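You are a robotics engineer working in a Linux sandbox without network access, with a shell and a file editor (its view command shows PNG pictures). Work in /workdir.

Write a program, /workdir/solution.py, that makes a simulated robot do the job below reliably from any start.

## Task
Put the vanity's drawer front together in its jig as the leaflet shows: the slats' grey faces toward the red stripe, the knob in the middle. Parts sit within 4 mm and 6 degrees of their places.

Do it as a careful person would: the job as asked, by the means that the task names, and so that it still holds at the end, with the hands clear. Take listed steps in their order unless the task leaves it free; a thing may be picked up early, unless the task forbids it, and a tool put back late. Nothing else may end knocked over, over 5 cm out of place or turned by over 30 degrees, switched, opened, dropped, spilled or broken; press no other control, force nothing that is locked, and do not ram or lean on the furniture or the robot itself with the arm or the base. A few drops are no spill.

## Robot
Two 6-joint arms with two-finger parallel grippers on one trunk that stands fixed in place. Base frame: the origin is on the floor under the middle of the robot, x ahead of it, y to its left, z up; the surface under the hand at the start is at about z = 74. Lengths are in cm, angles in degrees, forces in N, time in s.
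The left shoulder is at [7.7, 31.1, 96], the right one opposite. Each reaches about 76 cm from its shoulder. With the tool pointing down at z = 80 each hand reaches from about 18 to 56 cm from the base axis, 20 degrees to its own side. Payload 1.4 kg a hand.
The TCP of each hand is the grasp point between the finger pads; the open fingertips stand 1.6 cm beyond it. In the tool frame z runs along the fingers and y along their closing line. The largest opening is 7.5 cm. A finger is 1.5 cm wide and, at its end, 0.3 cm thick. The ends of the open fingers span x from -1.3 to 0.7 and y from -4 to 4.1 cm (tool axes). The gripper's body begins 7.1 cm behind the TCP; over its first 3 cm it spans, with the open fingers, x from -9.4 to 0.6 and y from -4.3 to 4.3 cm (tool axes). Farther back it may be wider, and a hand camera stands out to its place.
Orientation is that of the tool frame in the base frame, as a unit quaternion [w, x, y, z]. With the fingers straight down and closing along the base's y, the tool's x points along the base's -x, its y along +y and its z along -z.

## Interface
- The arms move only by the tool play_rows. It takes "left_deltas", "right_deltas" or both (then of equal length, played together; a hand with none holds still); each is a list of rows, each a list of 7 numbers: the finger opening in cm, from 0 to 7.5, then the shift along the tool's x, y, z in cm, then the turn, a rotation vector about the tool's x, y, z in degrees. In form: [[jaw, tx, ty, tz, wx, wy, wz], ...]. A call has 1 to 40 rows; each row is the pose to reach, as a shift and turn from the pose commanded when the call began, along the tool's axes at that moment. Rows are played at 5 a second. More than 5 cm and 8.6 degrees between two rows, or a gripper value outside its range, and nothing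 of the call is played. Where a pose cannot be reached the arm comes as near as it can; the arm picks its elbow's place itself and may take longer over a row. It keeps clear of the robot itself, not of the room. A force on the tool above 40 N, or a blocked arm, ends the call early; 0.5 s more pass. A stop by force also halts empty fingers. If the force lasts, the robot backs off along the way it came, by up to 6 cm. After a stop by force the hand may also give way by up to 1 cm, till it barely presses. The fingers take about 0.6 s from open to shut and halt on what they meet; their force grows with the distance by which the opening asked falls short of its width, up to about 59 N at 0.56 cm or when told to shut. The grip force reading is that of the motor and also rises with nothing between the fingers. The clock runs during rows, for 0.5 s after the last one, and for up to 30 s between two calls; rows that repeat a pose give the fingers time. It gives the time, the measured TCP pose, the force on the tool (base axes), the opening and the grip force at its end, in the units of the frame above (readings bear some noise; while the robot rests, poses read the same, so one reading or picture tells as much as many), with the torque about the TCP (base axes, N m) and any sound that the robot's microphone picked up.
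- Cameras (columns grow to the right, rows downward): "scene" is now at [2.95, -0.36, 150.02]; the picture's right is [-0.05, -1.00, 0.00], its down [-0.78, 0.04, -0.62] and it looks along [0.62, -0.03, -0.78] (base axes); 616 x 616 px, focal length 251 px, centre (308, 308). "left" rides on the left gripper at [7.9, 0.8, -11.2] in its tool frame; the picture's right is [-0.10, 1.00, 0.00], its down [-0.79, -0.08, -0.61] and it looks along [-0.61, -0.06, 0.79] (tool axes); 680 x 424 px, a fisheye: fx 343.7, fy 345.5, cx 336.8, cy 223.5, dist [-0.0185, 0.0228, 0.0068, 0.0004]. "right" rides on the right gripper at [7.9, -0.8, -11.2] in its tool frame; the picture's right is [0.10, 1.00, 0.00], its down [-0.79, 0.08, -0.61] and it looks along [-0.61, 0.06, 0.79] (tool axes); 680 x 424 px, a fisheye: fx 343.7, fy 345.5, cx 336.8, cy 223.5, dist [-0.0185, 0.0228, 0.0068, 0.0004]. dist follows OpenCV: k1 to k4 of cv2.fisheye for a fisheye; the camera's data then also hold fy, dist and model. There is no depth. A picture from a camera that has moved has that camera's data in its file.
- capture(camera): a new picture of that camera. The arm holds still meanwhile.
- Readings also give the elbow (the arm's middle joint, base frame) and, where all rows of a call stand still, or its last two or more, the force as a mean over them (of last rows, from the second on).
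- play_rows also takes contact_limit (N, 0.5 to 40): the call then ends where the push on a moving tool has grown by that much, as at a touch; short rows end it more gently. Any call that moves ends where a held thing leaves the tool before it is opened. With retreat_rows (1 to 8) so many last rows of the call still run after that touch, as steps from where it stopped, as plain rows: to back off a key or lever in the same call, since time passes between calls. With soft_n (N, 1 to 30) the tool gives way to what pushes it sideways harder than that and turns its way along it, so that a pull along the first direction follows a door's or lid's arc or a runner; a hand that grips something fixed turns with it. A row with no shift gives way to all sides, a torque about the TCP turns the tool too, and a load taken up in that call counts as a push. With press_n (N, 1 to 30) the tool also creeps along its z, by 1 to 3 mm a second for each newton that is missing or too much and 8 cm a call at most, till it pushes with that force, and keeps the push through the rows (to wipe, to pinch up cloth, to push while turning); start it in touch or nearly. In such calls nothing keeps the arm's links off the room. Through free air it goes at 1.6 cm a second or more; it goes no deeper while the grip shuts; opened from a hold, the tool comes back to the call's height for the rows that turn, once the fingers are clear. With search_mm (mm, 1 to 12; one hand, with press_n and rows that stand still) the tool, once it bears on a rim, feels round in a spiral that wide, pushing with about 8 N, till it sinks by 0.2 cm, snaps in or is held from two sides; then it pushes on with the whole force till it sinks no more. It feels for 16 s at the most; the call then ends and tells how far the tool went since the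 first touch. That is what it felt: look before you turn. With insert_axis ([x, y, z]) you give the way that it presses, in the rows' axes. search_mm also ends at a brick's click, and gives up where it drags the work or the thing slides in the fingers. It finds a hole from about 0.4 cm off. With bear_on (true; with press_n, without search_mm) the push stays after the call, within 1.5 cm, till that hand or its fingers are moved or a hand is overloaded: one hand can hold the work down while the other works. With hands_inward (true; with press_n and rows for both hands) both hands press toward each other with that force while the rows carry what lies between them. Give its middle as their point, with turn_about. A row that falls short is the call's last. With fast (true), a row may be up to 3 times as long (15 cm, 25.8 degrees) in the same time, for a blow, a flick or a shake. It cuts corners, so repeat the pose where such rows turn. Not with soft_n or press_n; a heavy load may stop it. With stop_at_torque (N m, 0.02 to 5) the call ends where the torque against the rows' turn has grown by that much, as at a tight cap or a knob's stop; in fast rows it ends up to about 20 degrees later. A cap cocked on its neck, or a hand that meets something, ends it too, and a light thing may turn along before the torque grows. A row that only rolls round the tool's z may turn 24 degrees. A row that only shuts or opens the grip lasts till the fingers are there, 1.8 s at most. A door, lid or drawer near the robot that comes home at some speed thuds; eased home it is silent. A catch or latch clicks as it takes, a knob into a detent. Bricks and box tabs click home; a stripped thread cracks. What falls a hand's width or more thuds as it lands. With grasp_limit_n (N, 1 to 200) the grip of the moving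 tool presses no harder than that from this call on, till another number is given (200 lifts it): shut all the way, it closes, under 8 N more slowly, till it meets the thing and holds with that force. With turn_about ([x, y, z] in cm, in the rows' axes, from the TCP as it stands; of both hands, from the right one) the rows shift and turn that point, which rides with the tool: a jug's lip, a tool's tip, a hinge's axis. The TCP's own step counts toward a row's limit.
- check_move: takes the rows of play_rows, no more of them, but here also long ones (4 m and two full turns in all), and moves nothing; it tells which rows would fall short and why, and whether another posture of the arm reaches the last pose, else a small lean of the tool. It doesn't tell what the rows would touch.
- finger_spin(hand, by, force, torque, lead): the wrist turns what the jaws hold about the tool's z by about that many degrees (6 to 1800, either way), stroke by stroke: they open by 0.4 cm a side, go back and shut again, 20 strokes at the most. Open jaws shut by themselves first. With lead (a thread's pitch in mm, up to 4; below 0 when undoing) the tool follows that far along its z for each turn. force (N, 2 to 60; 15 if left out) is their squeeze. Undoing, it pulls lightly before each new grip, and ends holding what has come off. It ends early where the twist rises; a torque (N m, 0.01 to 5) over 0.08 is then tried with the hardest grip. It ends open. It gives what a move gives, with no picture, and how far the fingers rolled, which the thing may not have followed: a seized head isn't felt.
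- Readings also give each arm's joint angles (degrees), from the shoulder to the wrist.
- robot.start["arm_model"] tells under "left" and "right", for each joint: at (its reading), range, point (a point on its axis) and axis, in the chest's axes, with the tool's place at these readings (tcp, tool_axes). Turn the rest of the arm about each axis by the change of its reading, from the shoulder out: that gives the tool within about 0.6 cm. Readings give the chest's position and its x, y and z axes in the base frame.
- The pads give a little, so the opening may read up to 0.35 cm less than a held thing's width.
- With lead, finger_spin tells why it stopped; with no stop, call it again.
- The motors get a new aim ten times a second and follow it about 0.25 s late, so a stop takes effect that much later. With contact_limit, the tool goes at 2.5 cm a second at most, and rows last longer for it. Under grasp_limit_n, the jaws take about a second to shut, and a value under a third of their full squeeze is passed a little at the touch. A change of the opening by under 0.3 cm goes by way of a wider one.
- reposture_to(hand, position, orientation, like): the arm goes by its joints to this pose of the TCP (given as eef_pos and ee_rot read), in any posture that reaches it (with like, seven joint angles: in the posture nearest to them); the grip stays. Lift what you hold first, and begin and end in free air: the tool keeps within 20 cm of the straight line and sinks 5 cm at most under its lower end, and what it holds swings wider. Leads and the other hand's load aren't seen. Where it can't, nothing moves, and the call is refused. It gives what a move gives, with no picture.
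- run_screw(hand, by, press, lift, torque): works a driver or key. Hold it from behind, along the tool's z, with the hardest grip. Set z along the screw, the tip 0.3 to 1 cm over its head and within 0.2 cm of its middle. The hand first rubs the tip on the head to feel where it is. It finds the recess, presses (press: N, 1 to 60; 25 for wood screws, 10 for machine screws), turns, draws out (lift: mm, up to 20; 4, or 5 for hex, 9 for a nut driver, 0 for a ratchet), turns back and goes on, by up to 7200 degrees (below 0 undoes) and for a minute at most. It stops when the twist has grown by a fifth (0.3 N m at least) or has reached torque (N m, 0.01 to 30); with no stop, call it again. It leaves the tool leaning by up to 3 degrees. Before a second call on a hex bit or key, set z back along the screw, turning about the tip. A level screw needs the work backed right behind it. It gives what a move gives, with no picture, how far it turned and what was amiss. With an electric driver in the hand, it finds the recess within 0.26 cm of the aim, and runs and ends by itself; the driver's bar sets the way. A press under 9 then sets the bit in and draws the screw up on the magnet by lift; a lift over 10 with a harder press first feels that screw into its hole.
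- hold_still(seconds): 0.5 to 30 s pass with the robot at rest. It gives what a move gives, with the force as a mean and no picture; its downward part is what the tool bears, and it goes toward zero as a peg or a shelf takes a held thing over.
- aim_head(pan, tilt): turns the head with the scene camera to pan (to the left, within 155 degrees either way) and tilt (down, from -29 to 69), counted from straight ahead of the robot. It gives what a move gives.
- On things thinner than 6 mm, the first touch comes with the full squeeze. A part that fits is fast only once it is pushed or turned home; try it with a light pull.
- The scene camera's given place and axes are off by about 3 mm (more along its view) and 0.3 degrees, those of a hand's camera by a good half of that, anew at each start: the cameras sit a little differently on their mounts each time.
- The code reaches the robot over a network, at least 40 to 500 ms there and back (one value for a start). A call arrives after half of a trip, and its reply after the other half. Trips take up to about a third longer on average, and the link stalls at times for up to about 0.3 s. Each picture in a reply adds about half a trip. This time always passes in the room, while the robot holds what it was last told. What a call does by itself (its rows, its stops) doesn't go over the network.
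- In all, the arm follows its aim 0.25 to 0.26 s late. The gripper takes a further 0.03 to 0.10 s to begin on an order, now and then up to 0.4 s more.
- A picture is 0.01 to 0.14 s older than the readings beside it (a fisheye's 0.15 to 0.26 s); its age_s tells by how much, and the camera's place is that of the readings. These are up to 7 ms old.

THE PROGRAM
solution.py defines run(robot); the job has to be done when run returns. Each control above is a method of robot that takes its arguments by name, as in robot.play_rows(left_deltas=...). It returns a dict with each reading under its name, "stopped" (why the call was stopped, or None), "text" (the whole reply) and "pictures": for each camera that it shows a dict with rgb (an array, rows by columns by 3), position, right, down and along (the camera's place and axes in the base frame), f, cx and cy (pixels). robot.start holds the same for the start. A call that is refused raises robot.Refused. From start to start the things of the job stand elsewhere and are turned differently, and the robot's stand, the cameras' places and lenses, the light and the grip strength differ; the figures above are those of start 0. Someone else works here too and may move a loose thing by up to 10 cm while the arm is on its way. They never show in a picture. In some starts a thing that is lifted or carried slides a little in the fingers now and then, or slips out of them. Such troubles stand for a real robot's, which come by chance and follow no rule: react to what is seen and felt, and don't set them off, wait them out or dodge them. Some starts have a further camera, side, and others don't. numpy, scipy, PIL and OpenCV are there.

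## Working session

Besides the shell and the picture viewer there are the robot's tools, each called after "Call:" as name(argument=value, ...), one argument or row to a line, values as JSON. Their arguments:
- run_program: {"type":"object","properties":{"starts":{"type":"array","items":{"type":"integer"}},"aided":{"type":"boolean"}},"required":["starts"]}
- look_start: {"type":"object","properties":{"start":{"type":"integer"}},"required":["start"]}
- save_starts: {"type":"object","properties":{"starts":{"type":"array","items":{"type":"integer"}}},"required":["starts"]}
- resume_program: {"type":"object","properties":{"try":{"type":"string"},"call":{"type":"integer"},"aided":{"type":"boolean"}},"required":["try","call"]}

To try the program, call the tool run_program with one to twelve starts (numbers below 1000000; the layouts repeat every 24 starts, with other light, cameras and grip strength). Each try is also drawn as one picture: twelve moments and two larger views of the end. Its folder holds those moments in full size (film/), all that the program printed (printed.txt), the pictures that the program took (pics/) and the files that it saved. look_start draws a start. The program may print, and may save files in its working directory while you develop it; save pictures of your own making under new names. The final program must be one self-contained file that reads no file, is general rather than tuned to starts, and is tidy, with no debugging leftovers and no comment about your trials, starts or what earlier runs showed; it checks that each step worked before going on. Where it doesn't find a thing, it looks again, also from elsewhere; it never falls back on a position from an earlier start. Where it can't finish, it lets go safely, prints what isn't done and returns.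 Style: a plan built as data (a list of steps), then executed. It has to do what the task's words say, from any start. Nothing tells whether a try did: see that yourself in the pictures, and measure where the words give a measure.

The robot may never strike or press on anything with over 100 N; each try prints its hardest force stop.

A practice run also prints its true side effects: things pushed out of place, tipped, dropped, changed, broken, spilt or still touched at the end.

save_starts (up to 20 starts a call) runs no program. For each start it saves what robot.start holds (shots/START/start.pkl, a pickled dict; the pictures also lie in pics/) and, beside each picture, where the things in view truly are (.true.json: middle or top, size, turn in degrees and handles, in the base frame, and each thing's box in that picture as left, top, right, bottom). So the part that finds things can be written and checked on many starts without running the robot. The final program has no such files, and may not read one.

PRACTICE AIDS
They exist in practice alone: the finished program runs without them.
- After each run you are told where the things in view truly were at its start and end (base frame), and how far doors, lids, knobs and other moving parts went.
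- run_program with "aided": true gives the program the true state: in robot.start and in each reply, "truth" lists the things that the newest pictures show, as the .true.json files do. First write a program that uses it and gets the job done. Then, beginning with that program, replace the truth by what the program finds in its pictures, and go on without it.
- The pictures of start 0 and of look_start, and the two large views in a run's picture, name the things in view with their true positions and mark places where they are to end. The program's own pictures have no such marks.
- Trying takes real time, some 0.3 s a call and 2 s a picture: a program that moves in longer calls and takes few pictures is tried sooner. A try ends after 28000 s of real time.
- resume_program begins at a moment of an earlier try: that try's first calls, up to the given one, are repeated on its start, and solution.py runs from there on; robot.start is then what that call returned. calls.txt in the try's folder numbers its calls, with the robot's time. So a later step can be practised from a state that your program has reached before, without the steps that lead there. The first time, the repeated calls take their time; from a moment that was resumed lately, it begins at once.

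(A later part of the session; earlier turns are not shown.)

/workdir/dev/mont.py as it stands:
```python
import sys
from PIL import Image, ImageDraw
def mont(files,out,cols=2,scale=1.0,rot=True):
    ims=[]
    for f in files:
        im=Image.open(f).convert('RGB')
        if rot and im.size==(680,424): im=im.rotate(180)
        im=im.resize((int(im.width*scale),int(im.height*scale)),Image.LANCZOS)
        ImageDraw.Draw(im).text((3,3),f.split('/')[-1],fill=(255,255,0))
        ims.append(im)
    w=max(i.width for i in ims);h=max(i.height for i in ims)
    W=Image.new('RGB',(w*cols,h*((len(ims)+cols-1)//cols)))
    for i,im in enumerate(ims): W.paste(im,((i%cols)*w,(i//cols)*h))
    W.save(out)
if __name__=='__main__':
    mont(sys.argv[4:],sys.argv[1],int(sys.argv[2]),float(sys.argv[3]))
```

Call:
run_program(
  starts=[100,102,103,104,106,107,108,109,110,111,112,113],
  aided=true,
)

```text
start 100: the program ran to its end; ended at 342 s after 105 calls; force stops 0; side effects: none; picture: runs/019_start100/film.png
truly, at the start (base frame, cm): drawer stile middle [41.9, 18.9, 80.1], turned -102.0 degrees; plain slat middle [43.2, 25.3, 80.1], turned -102.0 degrees; plain slat middle [45.8, 37.7, 80.1], turned -102.0 degrees; knob slat middle [43.0, 32.0, 80.0], turned -102.0 degrees; plain slat middle [52.9, -31.5, 80.1], turned -62.0 degrees; plain slat middle [59.4, -44.0, 80.1], turned -62.0 degrees; drawer stile middle [56.1, -37.8, 80.1], turned -62.0 degrees; grooved rail middle [37.1, -31.0, 76.2], turned -66.0 degrees; slotted strip middle [43.8, 28.2, 75.3], turned -102.0 degrees; slotted strip middle [57.1, -39.5, 75.3], turned -62.0 degrees
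truly, at the end (base frame, cm): drawer stile middle [41.9, 18.9, 80.1], turned -102.0 degrees; plain slat middle [43.2, 25.3, 80.1], turned -102.0 degrees; plain slat middle [45.8, 37.7, 80.1], turned -102.0 degrees; knob slat middle [43.0, 32.0, 80.0], turned -102.0 degrees; plain slat middle [52.9, -31.5, 80.1], turned -62.0 degrees; plain slat middle [59.4, -44.0, 80.1], turned -62.0 degrees; drawer stile middle [56.1, -37.8, 80.1], turned -62.0 degrees; grooved rail middle [36.3, -4.9, 76.2], turned 91.0 degrees; slotted strip middle [43.8, 28.2, 75.3], turned -102.0 degrees; slotted strip middle [57.1, -39.5, 75.3], turned -62.0 degrees
('top rail', 'right', 0.0) Trying again: dropped
Trying again: the held top rail could not be measured
Trying again: the held top rail could not be measured
Trying again: the held top rail could not be measured
Trying again: the held top rail could not be measured
Trying again: the held top rail could not be measured
Trying again: the held top rail could not be measured
Stopped: the held top rail could not be measured. Not done: top rail

start 102: the program ran to its end; ended at 409 s after 90 calls; force stops 0; side effects: none; picture: runs/019_start102/film.png
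truly, at the start (base frame, cm): drawer stile middle [48.7, 18.0, 80.1], turned -109.0 degrees; plain slat middle [50.7, 24.2, 80.1], turned -109.0 degrees; plain slat middle [54.8, 36.2, 80.1], turned -109.0 degrees; knob slat middle [51.3, 30.9, 80.0], turned -109.0 degrees; plain slat middle [58.2, -25.5, 80.1], turned -105.0 degrees; plain slat middle [54.5, -39.0, 80.1], turned -105.0 degrees; drawer stile middle [56.4, -32.2, 80.1], turned -105.0 degrees; grooved rail middle [32.0, -26.9, 76.2], turned -91.0 degrees; slotted strip middle [55.8, -34.1, 75.3], turned -105.0 degrees; slotted strip middle [51.7, 27.0, 75.3], turned -109.0 degrees
truly, at the end (base frame, cm): drawer stile middle [48.7, 18.0, 80.1], turned -109.0 degrees; plain slat middle [50.7, 24.2, 80.1], turned -109.0 degrees; plain slat middle [54.8, 36.2, 80.1], turned -109.0 degrees; knob slat middle [51.3, 30.9, 80.0], turned -109.0 degrees; plain slat middle [58.3, -25.6, 80.1], turned -105.0 degrees; plain slat middle [54.6, -38.9, 80.1], turned -105.0 degrees; drawer stile middle [56.7, -32.2, 80.1], turned -105.0 degrees; grooved rail middle [32.0, -26.9, 76.2], turned -91.0 degrees; slotted strip middle [51.7, 27.0, 75.3], turned -109.0 degrees; slotted strip middle [55.9, -34.1, 75.3], turned -105.0 degrees
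('slat', 'right', -3.27) Trying again: dropped
Trying again: the fingers closed to 0.01 cm, not on the slat
Trying again: no hand can get at the slat
Trying again: the fallen slat was not found
Trying again: the fingers closed to 0.01 cm, not on the slat
Trying again: no hand can get at the slat
Trying again: the fallen slat was not found
Stopped: the fallen slat was not found. Not done: slat

start 103: the program ran to its end; ended at 387 s after 122 calls; force stops 0; side effects: none; picture: runs/019_start103/film.png
truly, at the start (base frame, cm): drawer stile middle [43.4, 16.0, 80.1], turned -95.0 degrees; plain slat middle [44.0, 22.5, 80.1], turned -95.0 degrees; plain slat middle [45.1, 35.1, 80.1], turned -95.0 degrees; knob slat middle [43.0, 29.1, 80.0], turned -95.0 degrees; plain slat middle [51.4, -27.0, 80.1], turned -83.0 degrees; plain slat middle [53.1, -40.9, 80.1], turned -83.0 degrees; drawer stile middle [52.2, -33.9, 80.1], turned -83.0 degrees; grooved rail middle [37.9, -26.0, 76.2], turned -90.0 degrees; slotted strip middle [44.2, 25.5, 75.3], turned -95.0 degrees; slotted strip middle [52.5, -35.9, 75.3], turned -83.0 degrees
truly, at the end (base frame, cm): drawer stile middle [48.0, 5.0, 83.0], turned -90.0 degrees; plain slat middle [44.0, 22.5, 80.1], turned -95.0 degrees; plain slat middle [45.1, 35.1, 80.1], turned -95.0 degrees; knob slat middle [42.9, 29.1, 80.0], turned -95.0 degrees; plain slat middle [51.4, -27.0, 80.1], turned -83.0 degrees; plain slat middle [53.1, -40.9, 80.1], turned -83.0 degrees; drawer stile middle [52.2, -33.9, 80.1], turned -83.0 degrees; grooved rail middle [37.9, -26.0, 76.2], turned -90.0 degrees; slotted strip middle [44.2, 25.5, 75.3], turned -95.0 degrees; slotted strip middle [52.5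, -35.9, 75.3], turned -83.0 degrees
('stile', 'left', 10.01) Trying again: dropped
recovered Trying again: dropped
recovered

start 104: the program ran to its end; ended at 452 s after 132 calls; force stops 0; side effects: none; picture: runs/019_start104/film.png
truly, at the start (base frame, cm): drawer stile middle [61.8, 7.2, 80.1], turned -79.0 degrees; plain slat middle [60.5, 13.6, 80.1], turned -79.0 degrees; plain slat middle [58.1, 26.0, 80.1], turned -79.0 degrees; knob slat middle [57.7, 19.6, 80.0], turned -79.0 degrees; plain slat middle [51.7, -29.7, 80.1], turned -87.0 degrees; plain slat middle [52.3, -43.7, 80.1], turned -87.0 degrees; drawer stile middle [52.0, -36.7, 80.1], turned -87.0 degrees; grooved rail middle [32.5, -34.6, 76.2], turned -89.0 degrees; slotted strip middle [52.1, -38.7, 75.3], turned -87.0 degrees
truly, at the end (base frame, cm): drawer stile middle [61.8, 7.2, 80.1], turned -79.0 degrees; plain slat middle [60.5, 13.6, 80.1], turned -79.0 degrees; plain slat middle [58.1, 26.0, 80.1], turned -79.0 degrees; knob slat middle [57.7, 19.6, 80.0], turned -79.0 degrees; plain slat middle [51.7, -29.7, 80.1], turned -87.0 degrees; plain slat middle [52.3, -43.7, 80.1], turned -87.0 degrees; drawer stile middle [48.0, -15.0, 83.0], turned -90.0 degrees; grooved rail middle [32.5, -34.6, 76.2], turned -89.0 degrees; slotted strip middle [52.1, -38.7, 75.3], turned -87.0 degrees
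('stile', 'right', -10.01) Trying again: dropped
recovered Trying again: dropped
recovered

start 106: the program ran to its end; ended at 435 s after 121 calls; force stops 0; side effects: none; picture: runs/019_start106/film.png
truly, at the start (base frame, cm): drawer stile middle [51.6, 14.9, 80.1], turned -97.0 degrees; plain slat middle [52.4, 21.4, 80.1], turned -97.0 degrees; plain slat middle [54.0, 34.0, 80.1], turned -97.0 degrees; knob slat middle [51.6, 28.0, 80.0], turned -97.0 degrees; plain slat middle [62.2, -15.8, 80.1], turned -114.0 degrees; plain slat middle [56.5, -28.6, 80.1], turned -114.0 degrees; drawer stile middle [59.4, -22.2, 80.1], turned -114.0 degrees; grooved rail middle [44.1, -28.4, 76.2], turned -79.0 degrees; slotted strip middle [52.8, 24.3, 75.3], turned -97.0 degrees
truly, at the end (base frame, cm): drawer stile middle [51.8, 14.9, 80.1], turned -97.0 degrees; plain slat middle [44.9, 20.9, 74.4], turned 157.0 degrees; plain slat middle [54.0, 34.0, 80.1], turned -97.0 degrees; knob slat middle [51.6, 28.0, 80.0], turned -97.0 degrees; plain slat middle [62.2, -15.8, 80.1], turned -114.0 degrees; plain slat middle [56.5, -28.6, 80.1], turned -114.0 degrees; drawer stile middle [59.4, -22.2, 80.1], turned -114.0 degrees; grooved rail middle [44.1, -28.4, 76.2], turned -79.0 degrees; slotted strip middle [52.8, 24.3, 75.3], turned -97.0 degrees; slotted strip middle [58.6, -24.1, 75.3], turned -114.0 degrees
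('slat', 'left', 3.27) Trying again: dropped
Trying again: the slat is no longer where it was seen
Trying again: the slat is no longer where it was seen
Trying again: the slat is no longer where it was seen
Trying again: the slat is no longer where it was seen
Trying again: the slat is no longer where it was seen
Trying again: the slat is no longer where it was seen
Stopped: the slat is no longer where it was seen. Not done: slat

start 107: the program ran to its end; ended at 522 s after 145 calls; force stops 0; side effects: none; picture: runs/019_start107/film.png
truly, at the start (base frame, cm): drawer stile middle [58.4, 3.6, 80.1], turned -68.0 degrees; plain slat middle [56.0, 9.6, 80.1], turned -68.0 degrees; plain slat middle [51.3, 21.4, 80.1], turned -68.0 degrees; knob slat middle [52.1, 15.0, 80.0], turned -68.0 degrees; plain slat middle [54.5, -26.1, 80.1], turned -78.0 degrees; plain slat middle [57.5, -39.8, 80.1], turned -78.0 degrees; drawer stile middle [56.0, -33.0, 80.1], turned -78.0 degrees; grooved rail middle [35.9, -31.1, 76.2], turned -113.0 degrees; slotted strip middle [54.9, 12.4, 75.3], turned -68.0 degrees; slotted strip middle [56.4, -34.9, 75.3], turned -78.0 degrees
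truly, at the end (base frame, cm): drawer stile middle [58.4, 3.6, 80.1], turned -68.0 degrees; plain slat middle [56.0, 9.6, 80.1], turned -68.0 degrees; plain slat middle [51.3, 21.4, 80.1], turned -68.0 degrees; knob slat middle [52.1, 15.0, 80.0], turned -68.0 degrees; plain slat middle [48.0, -8.6, 82.9], turned -90.0 degrees; plain slat middle [57.5, -39.8, 80.1], turned -78.0 degrees; drawer stile middle [56.0, -33.0, 80.1], turned -78.0 degrees; grooved rail middle [35.9, -31.1, 76.2], turned -113.0 degrees; slotted strip middle [56.4, -34.9, 75.3], turned -78.0 degrees
('slat', 'right', -3.27) Trying again: dropped
Trying again: the fingers closed to 0.0 cm, not on the slat
Trying again: the right arm was stopped: stopped in row 10 (right hand): the held thing left the tool; the commanded pose is now the measured one
Trying again: no hand can get at the slat
recovered Trying again: dropped
recovered

start 108: the program ran to its end; ended at 492 s after 101 calls; force stops 0; side effects: none; picture: runs/019_start108/film.png
truly, at the start (base frame, cm): drawer stile middle [51.9, 16.4, 80.1], turned -119.0 degrees; plain slat middle [55.0, 22.2, 80.1], turned -119.0 degrees; plain slat middle [61.1, 33.3, 80.1], turned -119.0 degrees; knob slat middle [56.8, 28.6, 80.0], turned -119.0 degrees; plain slat middle [55.1, -28.4, 80.1], turned -78.0 degrees; plain slat middle [58.1, -42.1, 80.1], turned -78.0 degrees; drawer stile middle [56.6, -35.3, 80.1], turned -78.0 degrees; grooved rail middle [36.0, -33.1, 76.2], turned -107.0 degrees; slotted strip middle [57.0, -37.2, 75.3], turned -78.0 degrees; slotted strip middle [56.5, 24.8, 75.3], turned -119.0 degrees
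truly, at the end (base frame, cm): drawer stile middle [51.9, 16.4, 80.1], turned -119.0 degrees; plain slat middle [55.0, 22.2, 80.1], turned -119.0 degrees; plain slat middle [61.1, 33.3, 80.1], turned -119.0 degrees; knob slat middle [42.0, 13.2, 75.5], turned -165.0 degrees; plain slat middle [55.1, -28.4, 80.1], turned -78.0 degrees; plain slat middle [58.1, -42.1, 80.1], turned -78.0 degrees; drawer stile middle [56.6, -35.3, 80.1], turned -78.0 degrees; grooved rail middle [36.0, -33.1, 76.2], turned -107.0 degrees; slotted strip middle [57.0, -37.2, 75.3], turned -78.0 degrees; slotted strip middle [56.5, 24.8, 75.3], turned -119.0 degrees
('knob slat', 'left', 0.0) Trying again: dropped
Trying again: the knob slat is no longer where it was seen
Trying again: the knob slat is no longer where it was seen
Trying again: the knob slat is no longer where it was seen
Trying again: the knob slat is no longer where it was seen
Trying again: the knob slat is no longer where it was seen
Trying again: the knob slat is no longer where it was seen
Stopped: the knob slat is no longer where it was seen. Not done: knob slat

start 109: the program ran to its end; ended at 438 s after 112 calls; force stops 0; side effects: none; picture: runs/019_start109/film.png
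truly, at the start (base frame, cm): drawer stile middle [49.9, 21.0, 80.1], turned -109.0 degrees; plain slat middle [52.0, 27.1, 80.1], turned -109.0 degrees; plain slat middle [56.2, 39.1, 80.1], turned -109.0 degrees; knob slat middle [52.7, 33.8, 80.0], turned -109.0 degrees; plain slat middle [63.0, -21.2, 80.1], turned -109.0 degrees; plain slat middle [58.3, -34.4, 80.1], turned -109.0 degrees; drawer stile middle [60.6, -27.8, 80.1], turned -109.0 degrees; grooved rail middle [40.8, -39.3, 76.2], turned -123.0 degrees; slotted strip middle [53.0, 29.9, 75.3], turned -109.0 degrees; slotted strip middle [60.0, -29.7, 75.3], turned -109.0 degrees
truly, at the end (base frame, cm): drawer stile middle [49.9, 20.9, 80.1], turned -109.0 degrees; plain slat middle [52.0, 27.1, 80.1], turned -109.0 degrees; plain slat middle [58.2, 45.9, 76.2], turned 73.0 degrees; knob slat middle [63.1, 31.4, 75.8], turned 104.0 degrees; plain slat middle [63.0, -21.2, 80.1], turned -109.0 degrees; plain slat middle [58.3, -34.4, 80.1], turned -109.0 degrees; drawer stile middle [60.6, -27.8, 80.1], turned -109.0 degrees; grooved rail middle [40.8, -39.3, 76.2], turned -123.0 degrees; slotted strip middle [52.9, 29.9, 75.3], turned -109.0 degrees; slotted strip middle [60.0, -29.7, 75.3], turned -109.0 degrees
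('knob slat', 'left', 0.0) Trying again: dropped
Trying again: the knob slat is no longer where it was seen
Trying again: the knob slat is no longer where it was seen
Trying again: the right arm does not reach [ 42. -11.  99.]
Trying again: the knob slat is no longer where it was seen
Trying again: the knob slat is no longer where it was seen
Trying again: the knob slat is no longer where it was seen
Stopped: the knob slat is no longer where it was seen. Not done: knob slat

start 110: the program ran to its end; ended at 463 s after 98 calls; force stops 0; side effects: none; picture: runs/019_start110/film.png
truly, at the start (base frame, cm): drawer stile middle [50.2, 19.1, 80.1], turned -93.0 degrees; plain slat middle [50.6, 25.6, 80.1], turned -93.0 degrees; plain slat middle [51.3, 38.3, 80.1], turned -93.0 degrees; knob slat middle [49.3, 32.2, 80.0], turned -93.0 degrees; plain slat middle [62.5, -30.1, 80.1], turned -124.0 degrees; plain slat middle [54.7, -41.7, 80.1], turned -124.0 degrees; drawer stile middle [58.6, -35.9, 80.1], turned -124.0 degrees; grooved rail middle [35.4, -24.8, 76.2], turned -80.0 degrees; slotted strip middle [50.7, 28.6, 75.3], turned -93.0 degrees; slotted strip middle [57.5, -37.6, 75.3], turned -124.0 degrees
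truly, at the end (base frame, cm): drawer stile middle [50.2, 19.1, 80.1], turned -93.0 degrees; plain slat middle [50.6, 25.6, 80.1], turned -93.0 degrees; plain slat middle [51.3, 38.3, 80.1], turned -93.0 degrees; knob slat middle [49.3, 32.2, 80.0], turned -93.0 degrees; plain slat middle [62.5, -30.1, 80.1], turned -124.0 degrees; plain slat middle [54.7, -41.7, 80.1], turned -124.0 degrees; drawer stile middle [58.6, -35.9, 80.1], turned -124.0 degrees; grooved rail middle [39.6, -16.0, 76.2], turned -86.0 degrees; slotted strip middle [50.7, 28.6, 75.3], turned -93.0 degrees; slotted strip middle [57.5, -37.6, 75.3], turned -124.0 degrees
('top rail', 'right', 0.0) Trying again: dropped
Trying again: the top rail is no longer where it was seen
Trying again: the top rail is no longer where it was seen
Trying again: the top rail is no longer where it was seen
Trying again: the top rail is no longer where it was seen
Trying again: the top rail is no longer where it was seen
Trying again: the top rail is no longer where it was seen
Stopped: the top rail is no longer where it was seen. Not done: top rail

start 111: the program ran to its end; ended at 327 s after 98 calls; force stops 0; side effects: none; picture: runs/019_start111/film.png
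truly, at the start (base frame, cm): drawer stile middle [40.6, 10.6, 80.1], turned -116.0 degrees; plain slat middle [43.5, 16.4, 80.1], turned -116.0 degrees; plain slat middle [49.1, 27.8, 80.1], turned -116.0 degrees; knob slat middle [44.9, 22.9, 80.0], turned -116.0 degrees; plain slat middle [60.2, -26.0, 80.1], turned -107.0 degrees; plain slat middle [56.1, -39.4, 80.1], turned -107.0 degrees; drawer stile middle [58.1, -32.7, 80.1], turned -107.0 degrees; grooved rail middle [41.5, -30.8, 76.2], turned -91.0 degrees; slotted strip middle [44.8, 19.1, 75.3], turned -116.0 degrees; slotted strip middle [57.5, -34.6, 75.3], turned -107.0 degrees
truly, at the end (base frame, cm): drawer stile middle [48.0, 5.0, 83.0], turned -90.0 degrees; plain slat middle [43.4, 16.4, 80.1], turned -116.0 degrees; plain slat middle [49.1, 27.8, 80.1], turned -116.0 degrees; knob slat middle [44.9, 23.0, 80.0], turned -116.0 degrees; plain slat middle [60.2, -26.0, 80.1], turned -107.0 degrees; plain slat middle [56.1, -39.4, 80.1], turned -107.0 degrees; drawer stile middle [58.1, -32.7, 80.1], turned -107.0 degrees; grooved rail middle [41.5, -30.8, 76.2], turned -91.0 degrees; slotted strip middle [44.8, 19.1, 75.3], turned -116.0 degrees; slotted strip middle [57.5, -34.6, 75.3], turned -107.0 degrees
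('stile', 'left', 10.01) Trying again: dropped
recovered Trying again: dropped
recovered

start 112: the program ran to its end; ended at 512 s after 135 calls; force stops 0; side effects: none; picture: runs/019_start112/film.png
truly, at the start (base frame, cm): drawer stile middle [53.0, 20.7, 80.1], turned -70.0 degrees; plain slat middle [50.8, 26.8, 80.1], turned -70.0 degrees; plain slat middle [46.6, 38.8, 80.1], turned -70.0 degrees; knob slat middle [47.2, 32.4, 80.0], turned -70.0 degrees; plain slat middle [57.5, -17.0, 80.1], turned -73.0 degrees; plain slat middle [61.6, -30.4, 80.1], turned -73.0 degrees; drawer stile middle [59.5, -23.7, 80.1], turned -73.0 degrees; grooved rail middle [35.3, -34.2, 76.2], turned -123.0 degrees; slotted strip middle [49.8, 29.7, 75.3], turned -70.0 degrees
truly, at the end (base frame, cm): drawer stile middle [53.0, 20.7, 80.1], turned -70.0 degrees; plain slat middle [50.8, 26.8, 80.1], turned -70.0 degrees; plain slat middle [46.6, 38.8, 80.1], turned -70.0 degrees; knob slat middle [47.2, 32.4, 80.0], turned -70.0 degrees; plain slat middle [57.5, -17.0, 80.1], turned -73.0 degrees; plain slat middle [61.6, -30.4, 80.1], turned -73.0 degrees; drawer stile middle [48.0, -15.0, 83.0], turned -90.0 degrees; grooved rail middle [35.3, -34.2, 76.2], turned -123.0 degrees; slotted strip middle [49.8, 29.7, 75.3], turned -70.0 degrees; slotted strip middle [60.1, -25.6, 75.3], turned -73.0 degrees
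('stile', 'right', -10.01) Trying again: dropped
recovered Trying again: dropped
recovered

start 113: the program ran to its end; ended at 529 s after 140 calls; force stops 0; side effects: none; picture: runs/019_start113/film.png
truly, at the start (base frame, cm): drawer stile middle [40.4, 14.5, 80.1], turned -101.0 degrees; plain slat middle [41.7, 20.9, 80.1], turned -101.0 degrees; plain slat middle [44.2, 33.4, 80.1], turned -101.0 degrees; knob slat middle [41.4, 27.6, 80.0], turned -101.0 degrees; plain slat middle [56.8, -22.3, 80.1], turned -102.0 degrees; plain slat middle [53.8, -36.0, 80.1], turned -102.0 degrees; drawer stile middle [55.3, -29.2, 80.1], turned -102.0 degrees; grooved rail middle [34.3, -34.2, 76.2], turned -113.0 degrees; slotted strip middle [42.3, 23.9, 75.3], turned -101.0 degrees; slotted strip middle [54.9, -31.1, 75.3], turned -102.0 degrees
truly, at the end (base frame, cm): drawer stile middle [40.4, 14.5, 80.1], turned -101.0 degrees; plain slat middle [41.7, 20.9, 80.1], turned -101.0 degrees; plain slat middle [44.2, 33.4, 80.1], turned -101.0 degrees; knob slat middle [41.4, 27.6, 80.0], turned -101.0 degrees; plain slat middle [48.0, -8.4, 82.9], turned -90.0 degrees; plain slat middle [53.8, -36.0, 80.1], turned -102.0 degrees; drawer stile middle [55.3, -29.2, 80.1], turned -102.0 degrees; grooved rail middle [34.3, -34.2, 76.2], turned -113.0 degrees; slotted strip middle [42.3, 23.9, 75.3], turned -101.0 degrees; slotted strip middle [54.9, -31.1, 75.3], turned -102.0 degrees
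('slat', 'right', -3.27) Trying again: dropped
recovered Trying again: dropped
Trying again: no hand can get at the slat
Trying again: no hand can get at the slat
Trying again: no hand can get at the slat
Trying again: no hand can get at the slat
Trying again: no hand can get at the slat
recovered
```

```bash
cd /workdir; cat > dev/rec.sh <<'E'
# rec.sh RUNDIR [from] [lines]
awk '/== find_fallen/{f=1} f' $1/log.txt | grep -v 'back_off\|^      tool\|likely\|go<rise\|r9 jig:[0-9.]* *$' | awk '!(/truth/ && $0==last){print} /truth/{last=$0}' | cut -c1-190 | tail -n +${2:-1} | head -${3:-24}
E
for s in 100 106 108 110; do echo "#### $s"; sh dev/rec.sh runs/019_start$s 1 20; done
```

```text
#### 100
== find_fallen [] 89s
   truth grrai [35.3, -30.6, 75.0] y30 t90
  fit#23 best [70 70 72 69 95 15] top rail:0.70
      top rail [  0.1   -0.67   0.16  -0.29 177.8    0.63]  at [  35.67  -30.75   75.07 -116.03  -31.25 -105.72]
  fit#24 best [92 67 67 92] top rail:0.70
      top rail [-0.01  0.    0.    0.02  0.15  0.03]  at [  35.68  -30.75   75.06 -115.87  -31.2  -105.83]
== pick_up [('top rail', 'right', 0.0)] 199s
   hold left [  1.09  -6.3   -0.    52.38 -90.73 -90.73] 4.5 2.2 rough tool z [ 0.18 -0.47 -0.86]
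== take [] 250s
  fit#25 r24 jig:0.96 top rail:0.98
      top rail [ 0.09 -0.12 -0.1  -0.04  3.03  0.32]  at [  35.54  -30.7    75.16 -112.72  -29.98 -108.4 ]
 left go<take n17 t132.7 at [ 32.32 -24.98  77.02] err [ 0.02 -0.09  0.15] F[-0.6, 0.3, 1.1] w6.71 
  fit#26 r9 jig:0.87 top rail:0.98
      top rail [-0.05  0.03 -0.03  0.1   1.36 -0.17]  at [  35.52  -30.74   75.11 -111.24  -29.86 -109.64]
 left ease<take n9 t135.7 at [ 32.41 -25.45  76.23] err [-0.03 -0.04  0.29] F[0.2, -1.6, 0.0] w6.71 
 left grip<take n3 t137.2 at [ 32.41 -25.44  76.25] err [-0.03 -0.03  0.3 ] F[0.5, -2.5, 1.1] w4.44 
 left ease<lift n11 t140.1 at [ 32.09 -24.73  78.18] err [-0.33  0.71 -1.09] F[-0.9, 1.3, -1.5] w4.44 held [ -13.23  -24.95    2.81 -111.08  -27.38 -108.7 ] 
== hand_over [('top rail', 'right', 0.0)] 264s
== refit_dangling [] 308s
   truth grrai [39.2, 0.6, 101.7] y75 t98
#### 106
== find_fallen [] 114s
   truth plsla [44.5, 20.9, 74.4] y246 t90
  fit#24 best [ 36  41  35  37  35 -30] slat:0.90
      slat [ -0.03   0.05   0.12 179.67 -10.27   2.62]  at [ 44.59  20.71  74.5   44.13 -83.35  58.35]
  fit#25 best [ 45  45 -16 -16] slat:0.90
      slat [-0.02 -0.01  0.   -0.02  0.02 -4.85]  at [ 44.6   20.7   74.49  47.24 -80.79  54.64]
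== pick_up [('slat', 'left', 3.27)] 263s
   hold left [  1.2   0.    3.8  -0.  -90.   -0. ] 3.2 2.2 rough tool z [ 0.07 -0.05 -1.  ]
== take [] 286s
  fit#26 r24 jig:0.95 slat:0.82
      slat [ 0.25  0.06  0.12  0.18  1.31 -0.69]  at [ 44.48  20.63  74.73  47.05 -79.24  54.63]
 left go<take n17 t140.0 at [42.75 17.29 76.75] err [-0.04 -0.01 -0.05] F[-1.3, 0.6, -0.7] w5.4 
  fit#27 r9 jig:0.86 slat:0.76
      slat [ 0.01  0.03 -0.02  0.03  0.23 -1.35]  at [ 44.46  20.67  74.74  47.78 -78.31  53.68]
 left ease<take n9 t143.3 at [42.87 17.24 75.91] err [ 0.   -0.03  0.09] F[-0.8, 0.8, 0.4] w5.4 
 left grip<take n3 t144.9 at [42.88 17.2  75.92] err [ 0.01 -0.07  0.1 ] F[-0.3, 0.2, -0.4] w3.09 
 left ease<lift n11 t148.0 at [42.83 17.22 78.85] err [-0.05  0.02 -0.07] F[0.5, 0.6, 0.9] w3.09 held [ -3.58  25.94   3.66  47.85 -78.15  53.75] 
== hand_over [('slat', 'left', 3.27)] 298s
== refit_dangling [] 324s
   truth plsla [43.6, 2.2, 109.4] y-88 t98
#### 108
== find_fallen [] 111s
   truth knsla [42.0, 13.2, 75.5] y-75 t90
  fit#24 best [49 48 49 48 49 49] knob slat:0.95
      knob slat [ 0.   -0.07  0.2  -2.21 -0.06  3.45]  at [  40.61   12.44   75.57   14.31 -114.82 -119.62]
  fit#25 best [49 49 13 13] knob slat:0.95
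      knob slat [-0.02 -0.04  0.    0.73 -0.34  0.09]  at [  40.62   12.45   75.53   14.   -115.78 -119.05]
== pick_up [('knob slat', 'left', 0.0)] 208s
   hold right [  0.     1.8   -4.35  54.34  54.34 -77.6 ] 0.8 2.2 rough tool z [-0.14  0.35 -0.93]
== take [] 260s
  fit#26 r24 jig:0.95 knob slat:0.37
      knob slat [-0.08  0.03  0.08  1.01 -0.86 -1.1 ]  at [  40.67   12.55   75.56   14.5  -117.69 -119.18]
!! TROUBLE in take the knob slat is no longer where it was seen
!! TROUBLE in pick_up the knob slat is no longer where it was seen
== find_fallen [] 265s
  fit#29 best [51 51 51 51 51 49] knob slat:0.96
      knob slat [-0.01 -0.17 -0.06 -0.79  0.58  2.21]  at [  40.65   12.47   75.47   13.66 -117.35 -118.34]
  fit#30 best [51 51 17 17] knob slat:0.96
      knob slat [ -0.    -0.01  -0.   179.96   0.09  -0.03]  at [  40.65   12.47   75.46  -19.16  120.49 -119.41]
== pick_up [('knob slat', 'left', 0.0)] 340s
   hold right [  0.    -1.99   4.6  -90.73 -90.73 -52.38] 0.8 2.2 rough tool z [-0.17  0.48 -0.86]
#### 110
== find_fallen [] 82s
   truth 
  fit#23 best [79 71 67 72 74 80] top rail:0.84
      top rail [-1.54  0.76 -3.42  4.82  4.57 -1.07]  at [ 37.85 -15.11  79.8   -4.83 138.07  -4.25]
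  fit#24 best [80 70 70 80] top rail:0.82
      top rail [ -0.06   0.    -0.19   0.45  -0.11 180.  ]  at [ 37.76 -15.1   79.98 165.07   5.72  62.6 ]
== pick_up [('top rail', 'right', 0.0)] 168s
   hold right [  0.     6.05  -1.95  15.69  15.69 -89.  ] 2.0 2.2 rough tool z [ 0.61  0.31 -0.73]
== take [] 245s
  fit#25 r24 jig:0.90 top rail:0.30
      top rail [-0.37  0.02  0.02  0.19  1.44  1.53]  at [ 37.5  -15.15  79.72 165.02   3.7   64.99]
!! TROUBLE in take the top rail is no longer where it was seen
!! TROUBLE in pick_up the top rail is no longer where it was seen
== find_fallen [] 250s
  fit#28 best [76 75 81 74 74 72] top rail:0.71
      top rail [ -0.13   0.01  -0.16  -8.49  -2.62 178.94]  at [ 39.33 -15.41  76.54 160.43   6.31  80.58]
  fit#29 best [ 77 108 108  77] top rail:0.91
      top rail [  0.02  -0.    -0.05   0.85 179.7   -1.73]  at [  39.3   -15.41   76.59   78.65   -2.46 -157.41]
== pick_up [('top rail', 'right', 0.0)] 375s
   hold right [  0.     0.     1.   110.4  110.4  -29.58] 2.0 2.2 proper tool z [ 0.67  0.5  -0.55]
```

```bash
cd /workdir; for s in 100 106 110; do echo "#### $s"; sh dev/rec.sh runs/019_start$s 21 22; done; python3 dev/mont.py v/a.jpg 2 0.8 runs/019_start108/fit_025a.jpg runs/019_start108/fit_026a.jpg runs/019_start110/fit_024a.jpg runs/019_start110/fit_024b.jpg runs/019_start110/fit_029a.jpg runs/019_start110/fit_030a.jpg
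```

```text
#### 100
  fit#27 best [ 25 -30 -28 -30 -32 -32  25 -15 -22 -34 -50 -53] top rail:0.91
      top rail [-0.02  0.08 -0.05  0.85  0.17 -0.06]  in jig [  -8.58    5.81   27.81   -6.58  105.73 -116.82]
 right go<hand_over n51 t172.8 at [ 41.26  -6.03 105.4 ] err [-0.01 -0.07 -0.16] F[-0.1, 0.1, 0.1] w4.18 
   hold right [   0.      0.      1.   -114.04  114.04   24.24] 2.0 2.2 proper tool z [-0.2   0.83 -0.52]
== take [] 328s
  fit#28 r24 jig:0.96 top rail:0.96
      top rail [ 0.23  0.32  0.05  0.08  1.78 -0.04]  in jig [  -8.71    5.67   27.47   -4.8   106.72 -117.66]
 right go<take n18 t177.9 at [ 39.7   -0.23 101.69] err [0.   0.07 0.09] F[1.0, 0.9, 0.2] w4.18 
  fit#29 r9 jig:0.96 top rail:0.88
      top rail [ 0.11 -0.01  0.11 -0.1  -1.27  0.05]  in jig [  -8.78    5.53   27.46   -6.07  106.05 -117.01]
 right grip<take n3 t179.9 at [ 39.59  -0.28 101.63] err [-0.11  0.04  0.07] F[0.6, -0.9, -0.3] w1.97 
 left grip<hand_over n3 t181.2 at [ 37.04   0.68 108.46] err [-0.05  0.05  0.13] F[0.2, -1.6, 0.0] w6.65 
 left go<hand_over n6 t183.2 at [ 31.69  -0.89 110.65] err [0.06 0.17 0.52] F[0.6, 0.9, -1.5] w6.65 
== approach [('top rail', 'right', 0.0)] 362s
   truth grrai [45.2, -4.9, 92.3] y179 t152
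  fit#31 best [-107 -101  -85 -102  -95 -107] top rail:0.28
      top rail [-0.01  0.5  -0.89 13.99 -0.13 -0.42]  in jig [-2.82  0.31 17.55 13.4   0.31 -0.41]
!! TROUBLE in approach the held top rail could not be measured
== approach [('top rail', 'right', 0.0)] 397s
   truth grrai [45.4, -5.0, 92.2] y179 t152
  fit#33 best [-113 -106  -95 -113  -97 -109] top rail:0.23
      top rail [-0.09  0.18 -1.83  9.64 -0.28  0.34]  in jig [-2.68  0.02 16.49  8.95  0.08  0.25]
#### 106
  fit#28 best [  5   2   2   2   2   2   6  -4 -11  -8  -7  -7] slat:0.90
      slat [-0.09  0.04  0.19 -0.52 -0.83 -1.25]  in jig [ -4.47   7.62  35.36  30.63  93.29 103.95]
 right go<hand_over n47 t181.0 at [ 38.96  -7.47 108.22] err [ 0.12 -0.15  0.07] F[-0.7, 0.1, 0.3] w5.4 
   hold right [  0.    -0.    -4.1   42.02   0.   175.03] 3.2 2.2 proper tool z [0.28 0.96 0.08]
== take [] 339s
  fit#29 r24 jig:0.97 slat:0.75
      slat [ 0.02 -0.   -0.01 -0.47  0.15 -0.66]  in jig [ -4.49   7.62  35.36  29.7   92.92 103.89]
 right go<take n18 t186.3 at [ 40.68  -0.6  108.7 ] err [-0.08  0.03 -0.01] F[0.5, 1.0, -0.6] w5.4 
  fit#30 r9 jig:0.91 slat:0.25
      slat [ 0.03  0.   -0.03 -0.07  0.26 -0.09]  in jig [ -4.53   7.63  35.35  29.37  93.02 104.01]
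!! TROUBLE in take the slat is no longer where it was seen
 right grip<hand_over n3 t188.4 at [ 40.69  -0.63 109.  ] err [-0.07  0.    0.29] F[-0.6, -0.9, 0.2] w7.5 
 right go<hand_over n7 t190.6 at [ 38.76  -8.24 108.07] err [0.18 0.06 0.04] F[1.1, 0.1, -0.3] w7.5 
!! TROUBLE in hand_over the slat is no longer where it was seen
== hand_over [('slat', 'left', 3.27)] 352s
== refit_dangling [] 374s
   truth plsla [43.4, 2.2, 109.4] y-83 t97
  fit#31 best [ 5  2  2  2  2  2  5 -5 -7 -1  2 -6] slat:0.91
      slat [-0.01  0.02  0.02 -0.07 -0.17 -0.46]  in jig [ -4.73   7.61  35.4   30.9   93.9  104.48]
 right go<hand_over n47 t218.2 at [ 38.72  -7.48 108.14] err [ 0.06 -0.1  -0.07] F[-0.2, 0.3, -0.7] w5.42 
   hold right [  0.    -0.    -4.1   42.02   0.   175.03] 3.2 2.2 proper tool z [0.27 0.96 0.08]
== take [] 389s
#### 110
== take [] 391s
  fit#30 r24 jig:0.61 top rail:0.20
      top rail [ 0.18 -0.    0.1   0.13  0.52 -1.28]  at [  39.12  -15.42   76.51   79.91   -1.74 -158.13]
!! TROUBLE in take the top rail is no longer where it was seen
!! TROUBLE in pick_up the top rail is no longer where it was seen
== find_fallen [] 397s
  fit#33 best [70 74 76 71 67 73] top rail:0.80
      top rail [-1.49  0.41 -2.89  5.18  6.29 -1.44]  at [ 38.01 -15.14  79.44  -4.87 137.57  -3.48]
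  fit#34 best [78 71 71 78] top rail:0.80
      top rail [ -0.09   0.    -0.3    0.72  -0.88 179.85]  at [ 37.88 -15.12  79.72 164.94   5.71  63.15]
== pick_up [('top rail', 'right', 0.0)] 497s
   hold right [  0.     6.05  -1.95  15.69  15.69 -89.  ] 2.0 2.2 rough tool z [ 0.61  0.31 -0.72]
== take [] 571s
  fit#35 r24 jig:0.92 top rail:0.29
      top rail [-0.32 -0.03 -0.01 -0.24  1.23  1.58]  at [ 37.64 -15.12  79.51 164.65   3.37  65.13]
!! TROUBLE in take the top rail is no longer where it was seen
!! TROUBLE in pick_up the top rail is no longer where it was seen
== find_fallen [] 575s
  fit#38 best [76 72 74 76 73 74] top rail:0.70
      top rail [ 0.31  0.77 -0.71 -2.63  2.18 -2.19]  at [ 39.12 -15.38  76.91 158.94   6.19  81.24]
  fit#39 best [ 74 106 106  74] top rail:0.91
      top rail [   0.13    0.02   -0.27 -178.84   -0.89   -0.81]  at [ 38.98 -15.39  77.18  -0.12 -53.56   4.13]
```

View /workdir/v/a.jpg

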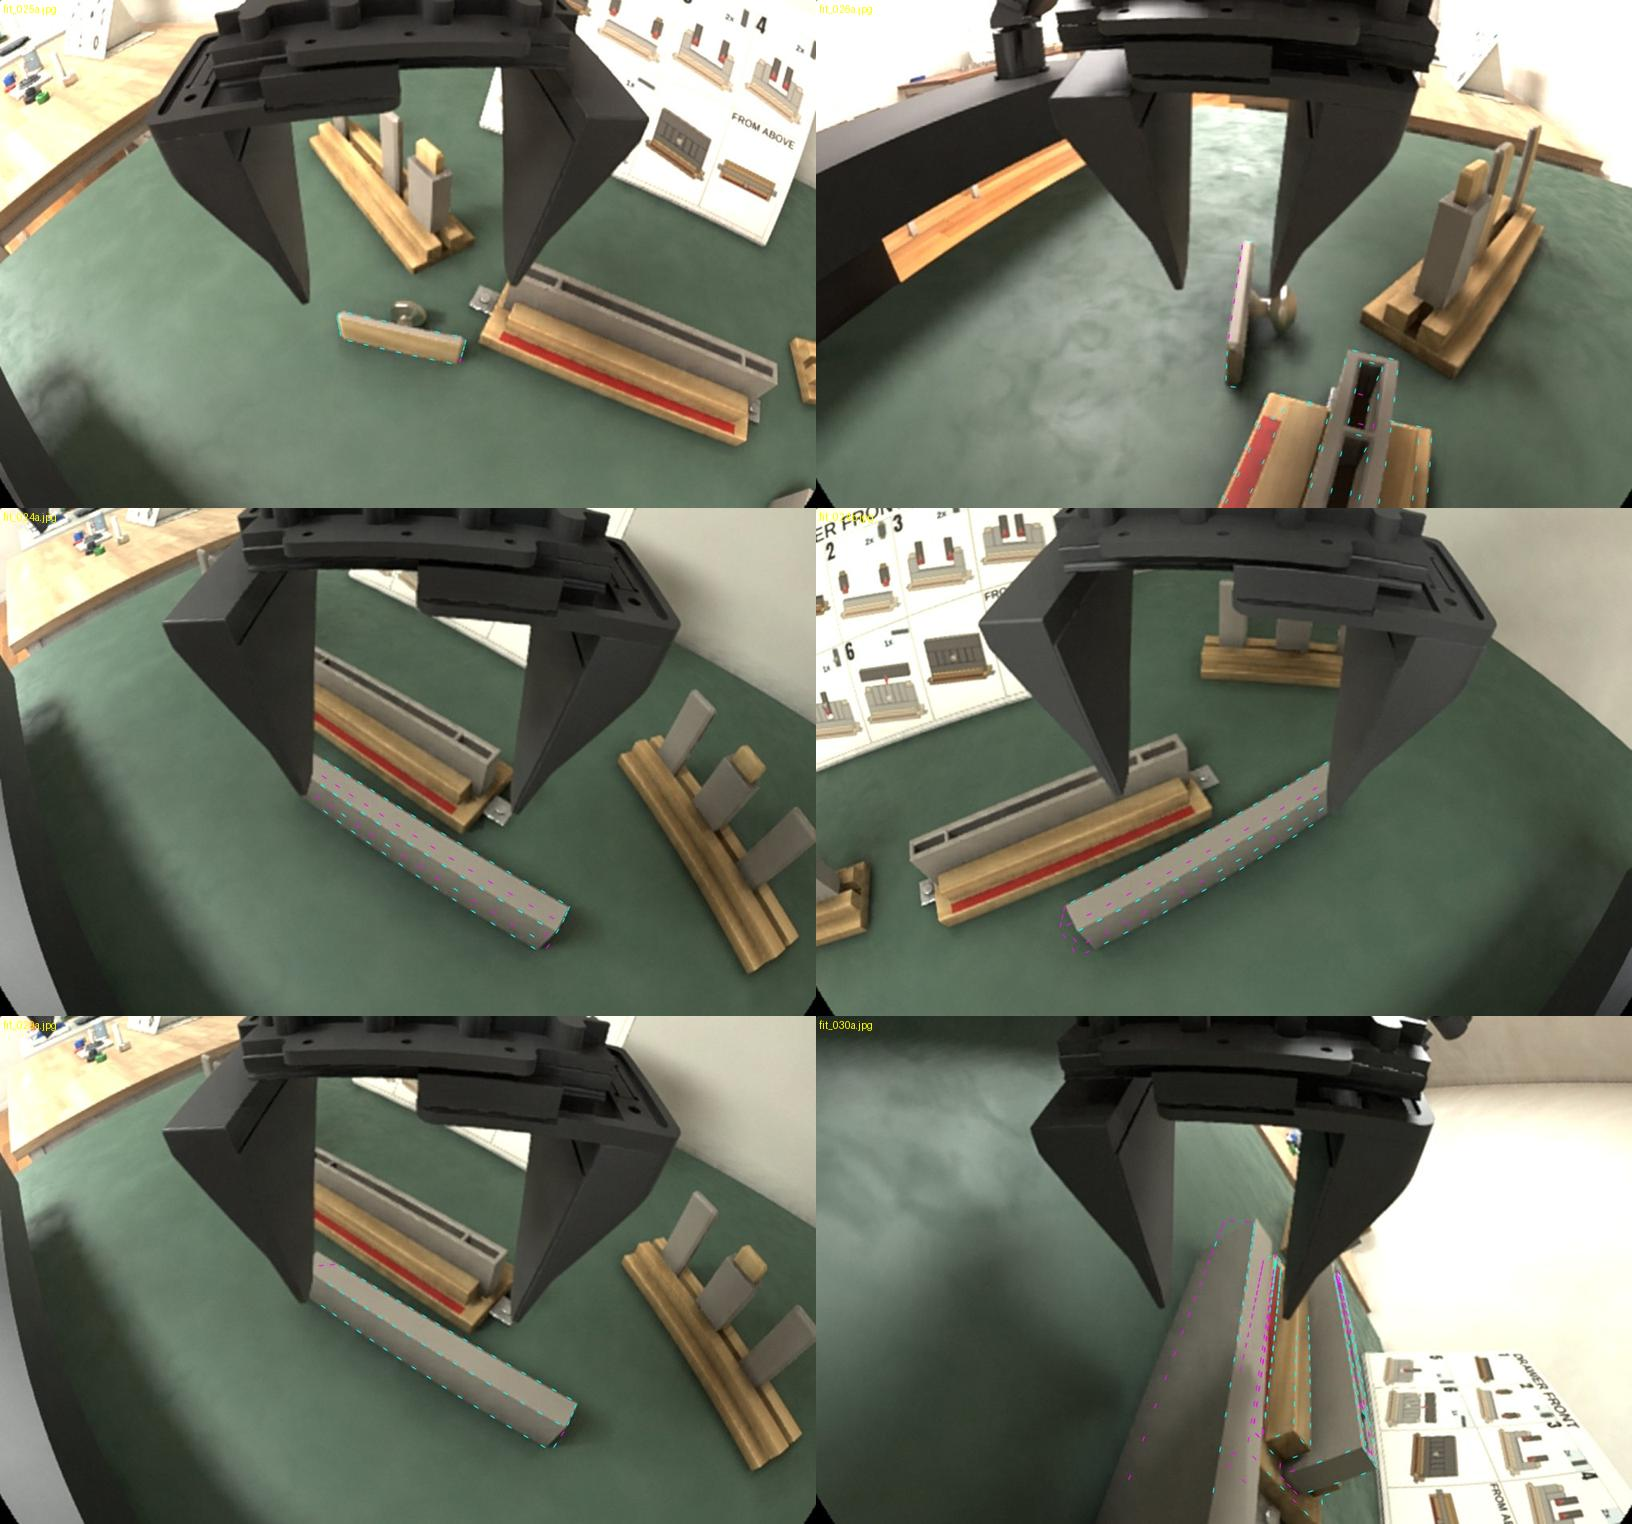

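```bash
cd /workdir; python3 dev/mont.py v/a.jpg 2 0.8 runs/019_start100/fit_024a.jpg runs/019_start100/fit_024b.jpg runs/019_start100/fit_029a.jpg runs/019_start100/fit_031a.jpg runs/019_start106/fit_029a.jpg runs/019_start106/fit_030a.jpg; for s in 102 109; do echo "#### $s"; sh dev/rec.sh runs/019_start$s 1 36; done
```

```text
#### 102
== find_fallen [] 106s
   truth 
  fit#23 r9 
  fit#24 best [ -1  12  -2 -12 -30 -40] slat:0.91
      slat [ -0.27   0.75  -0.59 -12.32 -53.64  36.45]  at [ 73.61 -16.24  82.69  83.26   4.48 -37.27]
  fit#25 best [ 13  13 -14 -14] slat:0.93
      slat [ 0.02  0.   -0.02  0.49  0.06  2.54]  at [ 73.63 -16.23  82.68  83.62   2.52 -35.2 ]
== pick_up [('slat', 'right', -3.27)] 259s
   hold right [  0.    0.    4.1   0.  159.    0. ] 3.2 2.2 proper tool z [ 0.62  0.74 -0.27]
== take [] 273s
  fit#26 r24 slat:0.79
      slat [-0.05 -0.09 -0.07  2.96 -1.36  1.87]  at [ 73.57 -16.14  82.61  85.94  -0.82 -34.96]
 right go<take n20 t132.1 at [ 72.55 -20.18  85.01] err [ 0.52 -0.26  1.99] F[-1.2, -0.9, 1.2] w5.45 
  fit#27 r9 slat:0.71
      slat [-0.   -0.05  0.05  0.93  2.61  0.97]  at [ 73.53 -16.18  82.57  87.53   0.18 -32.27]
 right go<take n14 t136.4 at [ 72.84 -20.04  85.97] err [ 0.71 -0.01  3.12] F[-0.8, -0.1, 3.4] w5.45 
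 right grip<take n3 t137.8 at [ 72.83 -20.02  85.82] err [0.7  0.01 2.97] F[-1.8, -0.2, 3.8] w0.01 
!! TROUBLE in take the fingers closed to 0.01 cm, not on the slat
!! TROUBLE in pick_up the fingers closed to 0.01 cm, not on the slat
== find_fallen [] 291s
  fit#29 r9 
  fit#30 best [-26 -25  -9  14  -1  -3] slat:0.88
      slat [  0.38   0.69  -0.81 -17.95 -56.17  27.82]  at [ 73.76 -16.15  82.52  85.12   1.31 -33.95]
  fit#31 best [15 15 -2 -2] slat:0.88
      slat [  0.03  -0.    -0.03 179.95   1.36   0.08]  at [ 73.8  -16.13  82.5  -90.43  33.72   0.65]
== pick_up [('slat', 'right', -3.27)] 364s
!! TROUBLE in pick_up no hand can get at the slat
== find_fallen [] 383s
  fit#33 r9 
  fit#34 best [ -6 -11  -3  -4  -2 -38] slat:0.68
      slat [ -0.33   0.62  -0.79 -12.14 -39.04 -13.47]  at [ 73.34 -16.4   82.85  84.96  29.57 -53.99]
  fit#35 best [ -2  -2 -32 -32] slat:0.68
      slat [ 0.02  0.01 -0.01  0.11  0.19  0.03]  at [ 73.36 -16.39  82.84  85.16  29.64 -53.88]
!! TROUBLE in find_fallen the fallen slat was not found
== find_fallen [] 500s
  fit#37 r9 
#### 109
== find_fallen [] 99s
   truth plsla [58.2, 45.9, 76.2] y163 t98 | knsla [62.1, 32.0, 76.4] y190 t83
  fit#22 r9 
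  fit#24 best [-11 -24 -27 -22 -25 -27] knob slat:0.31
      knob slat [ 1.8   0.83  0.07  6.91 -6.32 -1.89]  at [  62.92   66.89   73.91 -133.04    0.55  113.25]
  fit#25 best [-10 -10 -28 -28] knob slat:0.32
      knob slat [ 0.13 -0.04 -0.2  -0.19 -1.21 -0.19]  at [  63.15   66.92   73.82 -131.86    0.06  114.65]
  fit#26 r9 
  fit#28 best [49 25 24 49  2 26] knob slat:0.97
      knob slat [-0.24  0.29 -0.13 -2.57 -5.27  8.55]  at [ 58.58  45.73  76.15  84.01 -10.37 -14.74]
  fit#29 best [49 49  7  7] knob slat:0.97
      knob slat [  0.01  -0.01  -0.02 179.65   0.17   0.22]  at [ 58.59  45.75  76.14 -94.99  15.18 -10.8 ]
== pick_up [('knob slat', 'left', 0.0)] 287s
   hold left [ -0.    -2.1   -4.35 -54.34  54.34  77.6 ] 0.8 2.2 rough tool z [ 0.04  0.24 -0.97]
== take [] 322s
  fit#30 r24 knob slat:0.44
      knob slat [ 0.   -0.1   0.06  0.63  0.    0.  ]  at [ 58.61  45.81  76.23 -94.36  15.1  -10.87]
!! TROUBLE in take the knob slat is no longer where it was seen
!! TROUBLE in pick_up the knob slat is no longer where it was seen
== find_fallen [] 327s
  fit#31 r9 
  fit#33 best [46 44 44 37 44 44] knob slat:0.97
      knob slat [ -0.4   -0.07   0.15   2.69  -5.63 -10.04]  at [  62.08   31.79   75.15  116.66   14.03 -129.45]
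  fit#34 best [ 46  46 -12 -12] knob slat:0.95
      knob slat [ -0.01   0.    -0.   179.96  -2.12   0.25]  at [62.08 31.79 75.15 -4.75 95.9  11.41]
== pick_up [('knob slat', 'left', 0.0)] 380s
   hold left [-1.14  0.   -4.6   0.   60.    0.  ] 3.2 2.2 rough tool z [ 0.39  0.14 -0.91]
== take [] 408s
  fit#35 r24 knob slat:0.89
      knob slat [-0.03 -0.03 -0.03  0.38 -0.11 -1.45]  at [62.06 31.75 75.19 -5.67 95.72 10.  ]
 left go<take n18 t208.8 at [57.34 30.8  77.45] err [-0.06 -0.01  0.04] F[-1.1, -0.6, 0.1] w5.41 
  fit#36 r9 knob slat:0.83
      knob slat [ 0.05  0.02 -0.02 -0.19  0.49 -0.54]  at [62.03 31.76 75.14 -6.3  96.15  9.74]
 left ease<take n9 t212.4 at [57.97 31.02 76.84] err [0.19 0.06 0.34] F[-2.7, -0.6, 0.0] w5.41 
 left grip<take n3 t214.1 at [57.96 31.07 76.86] err [0.18 0.11 0.36] F[-1.1, 0.0, -0.3] w3.06 
 left ease<lift n11 t217.2 at [57.7  31.03 79.52] err [-0.25 -0.05 -0.33] F[-3.0, 0.3, -0.2] w3.06 held [13.71 37.18  3.77 -6.24 96.74  9.86] 
```

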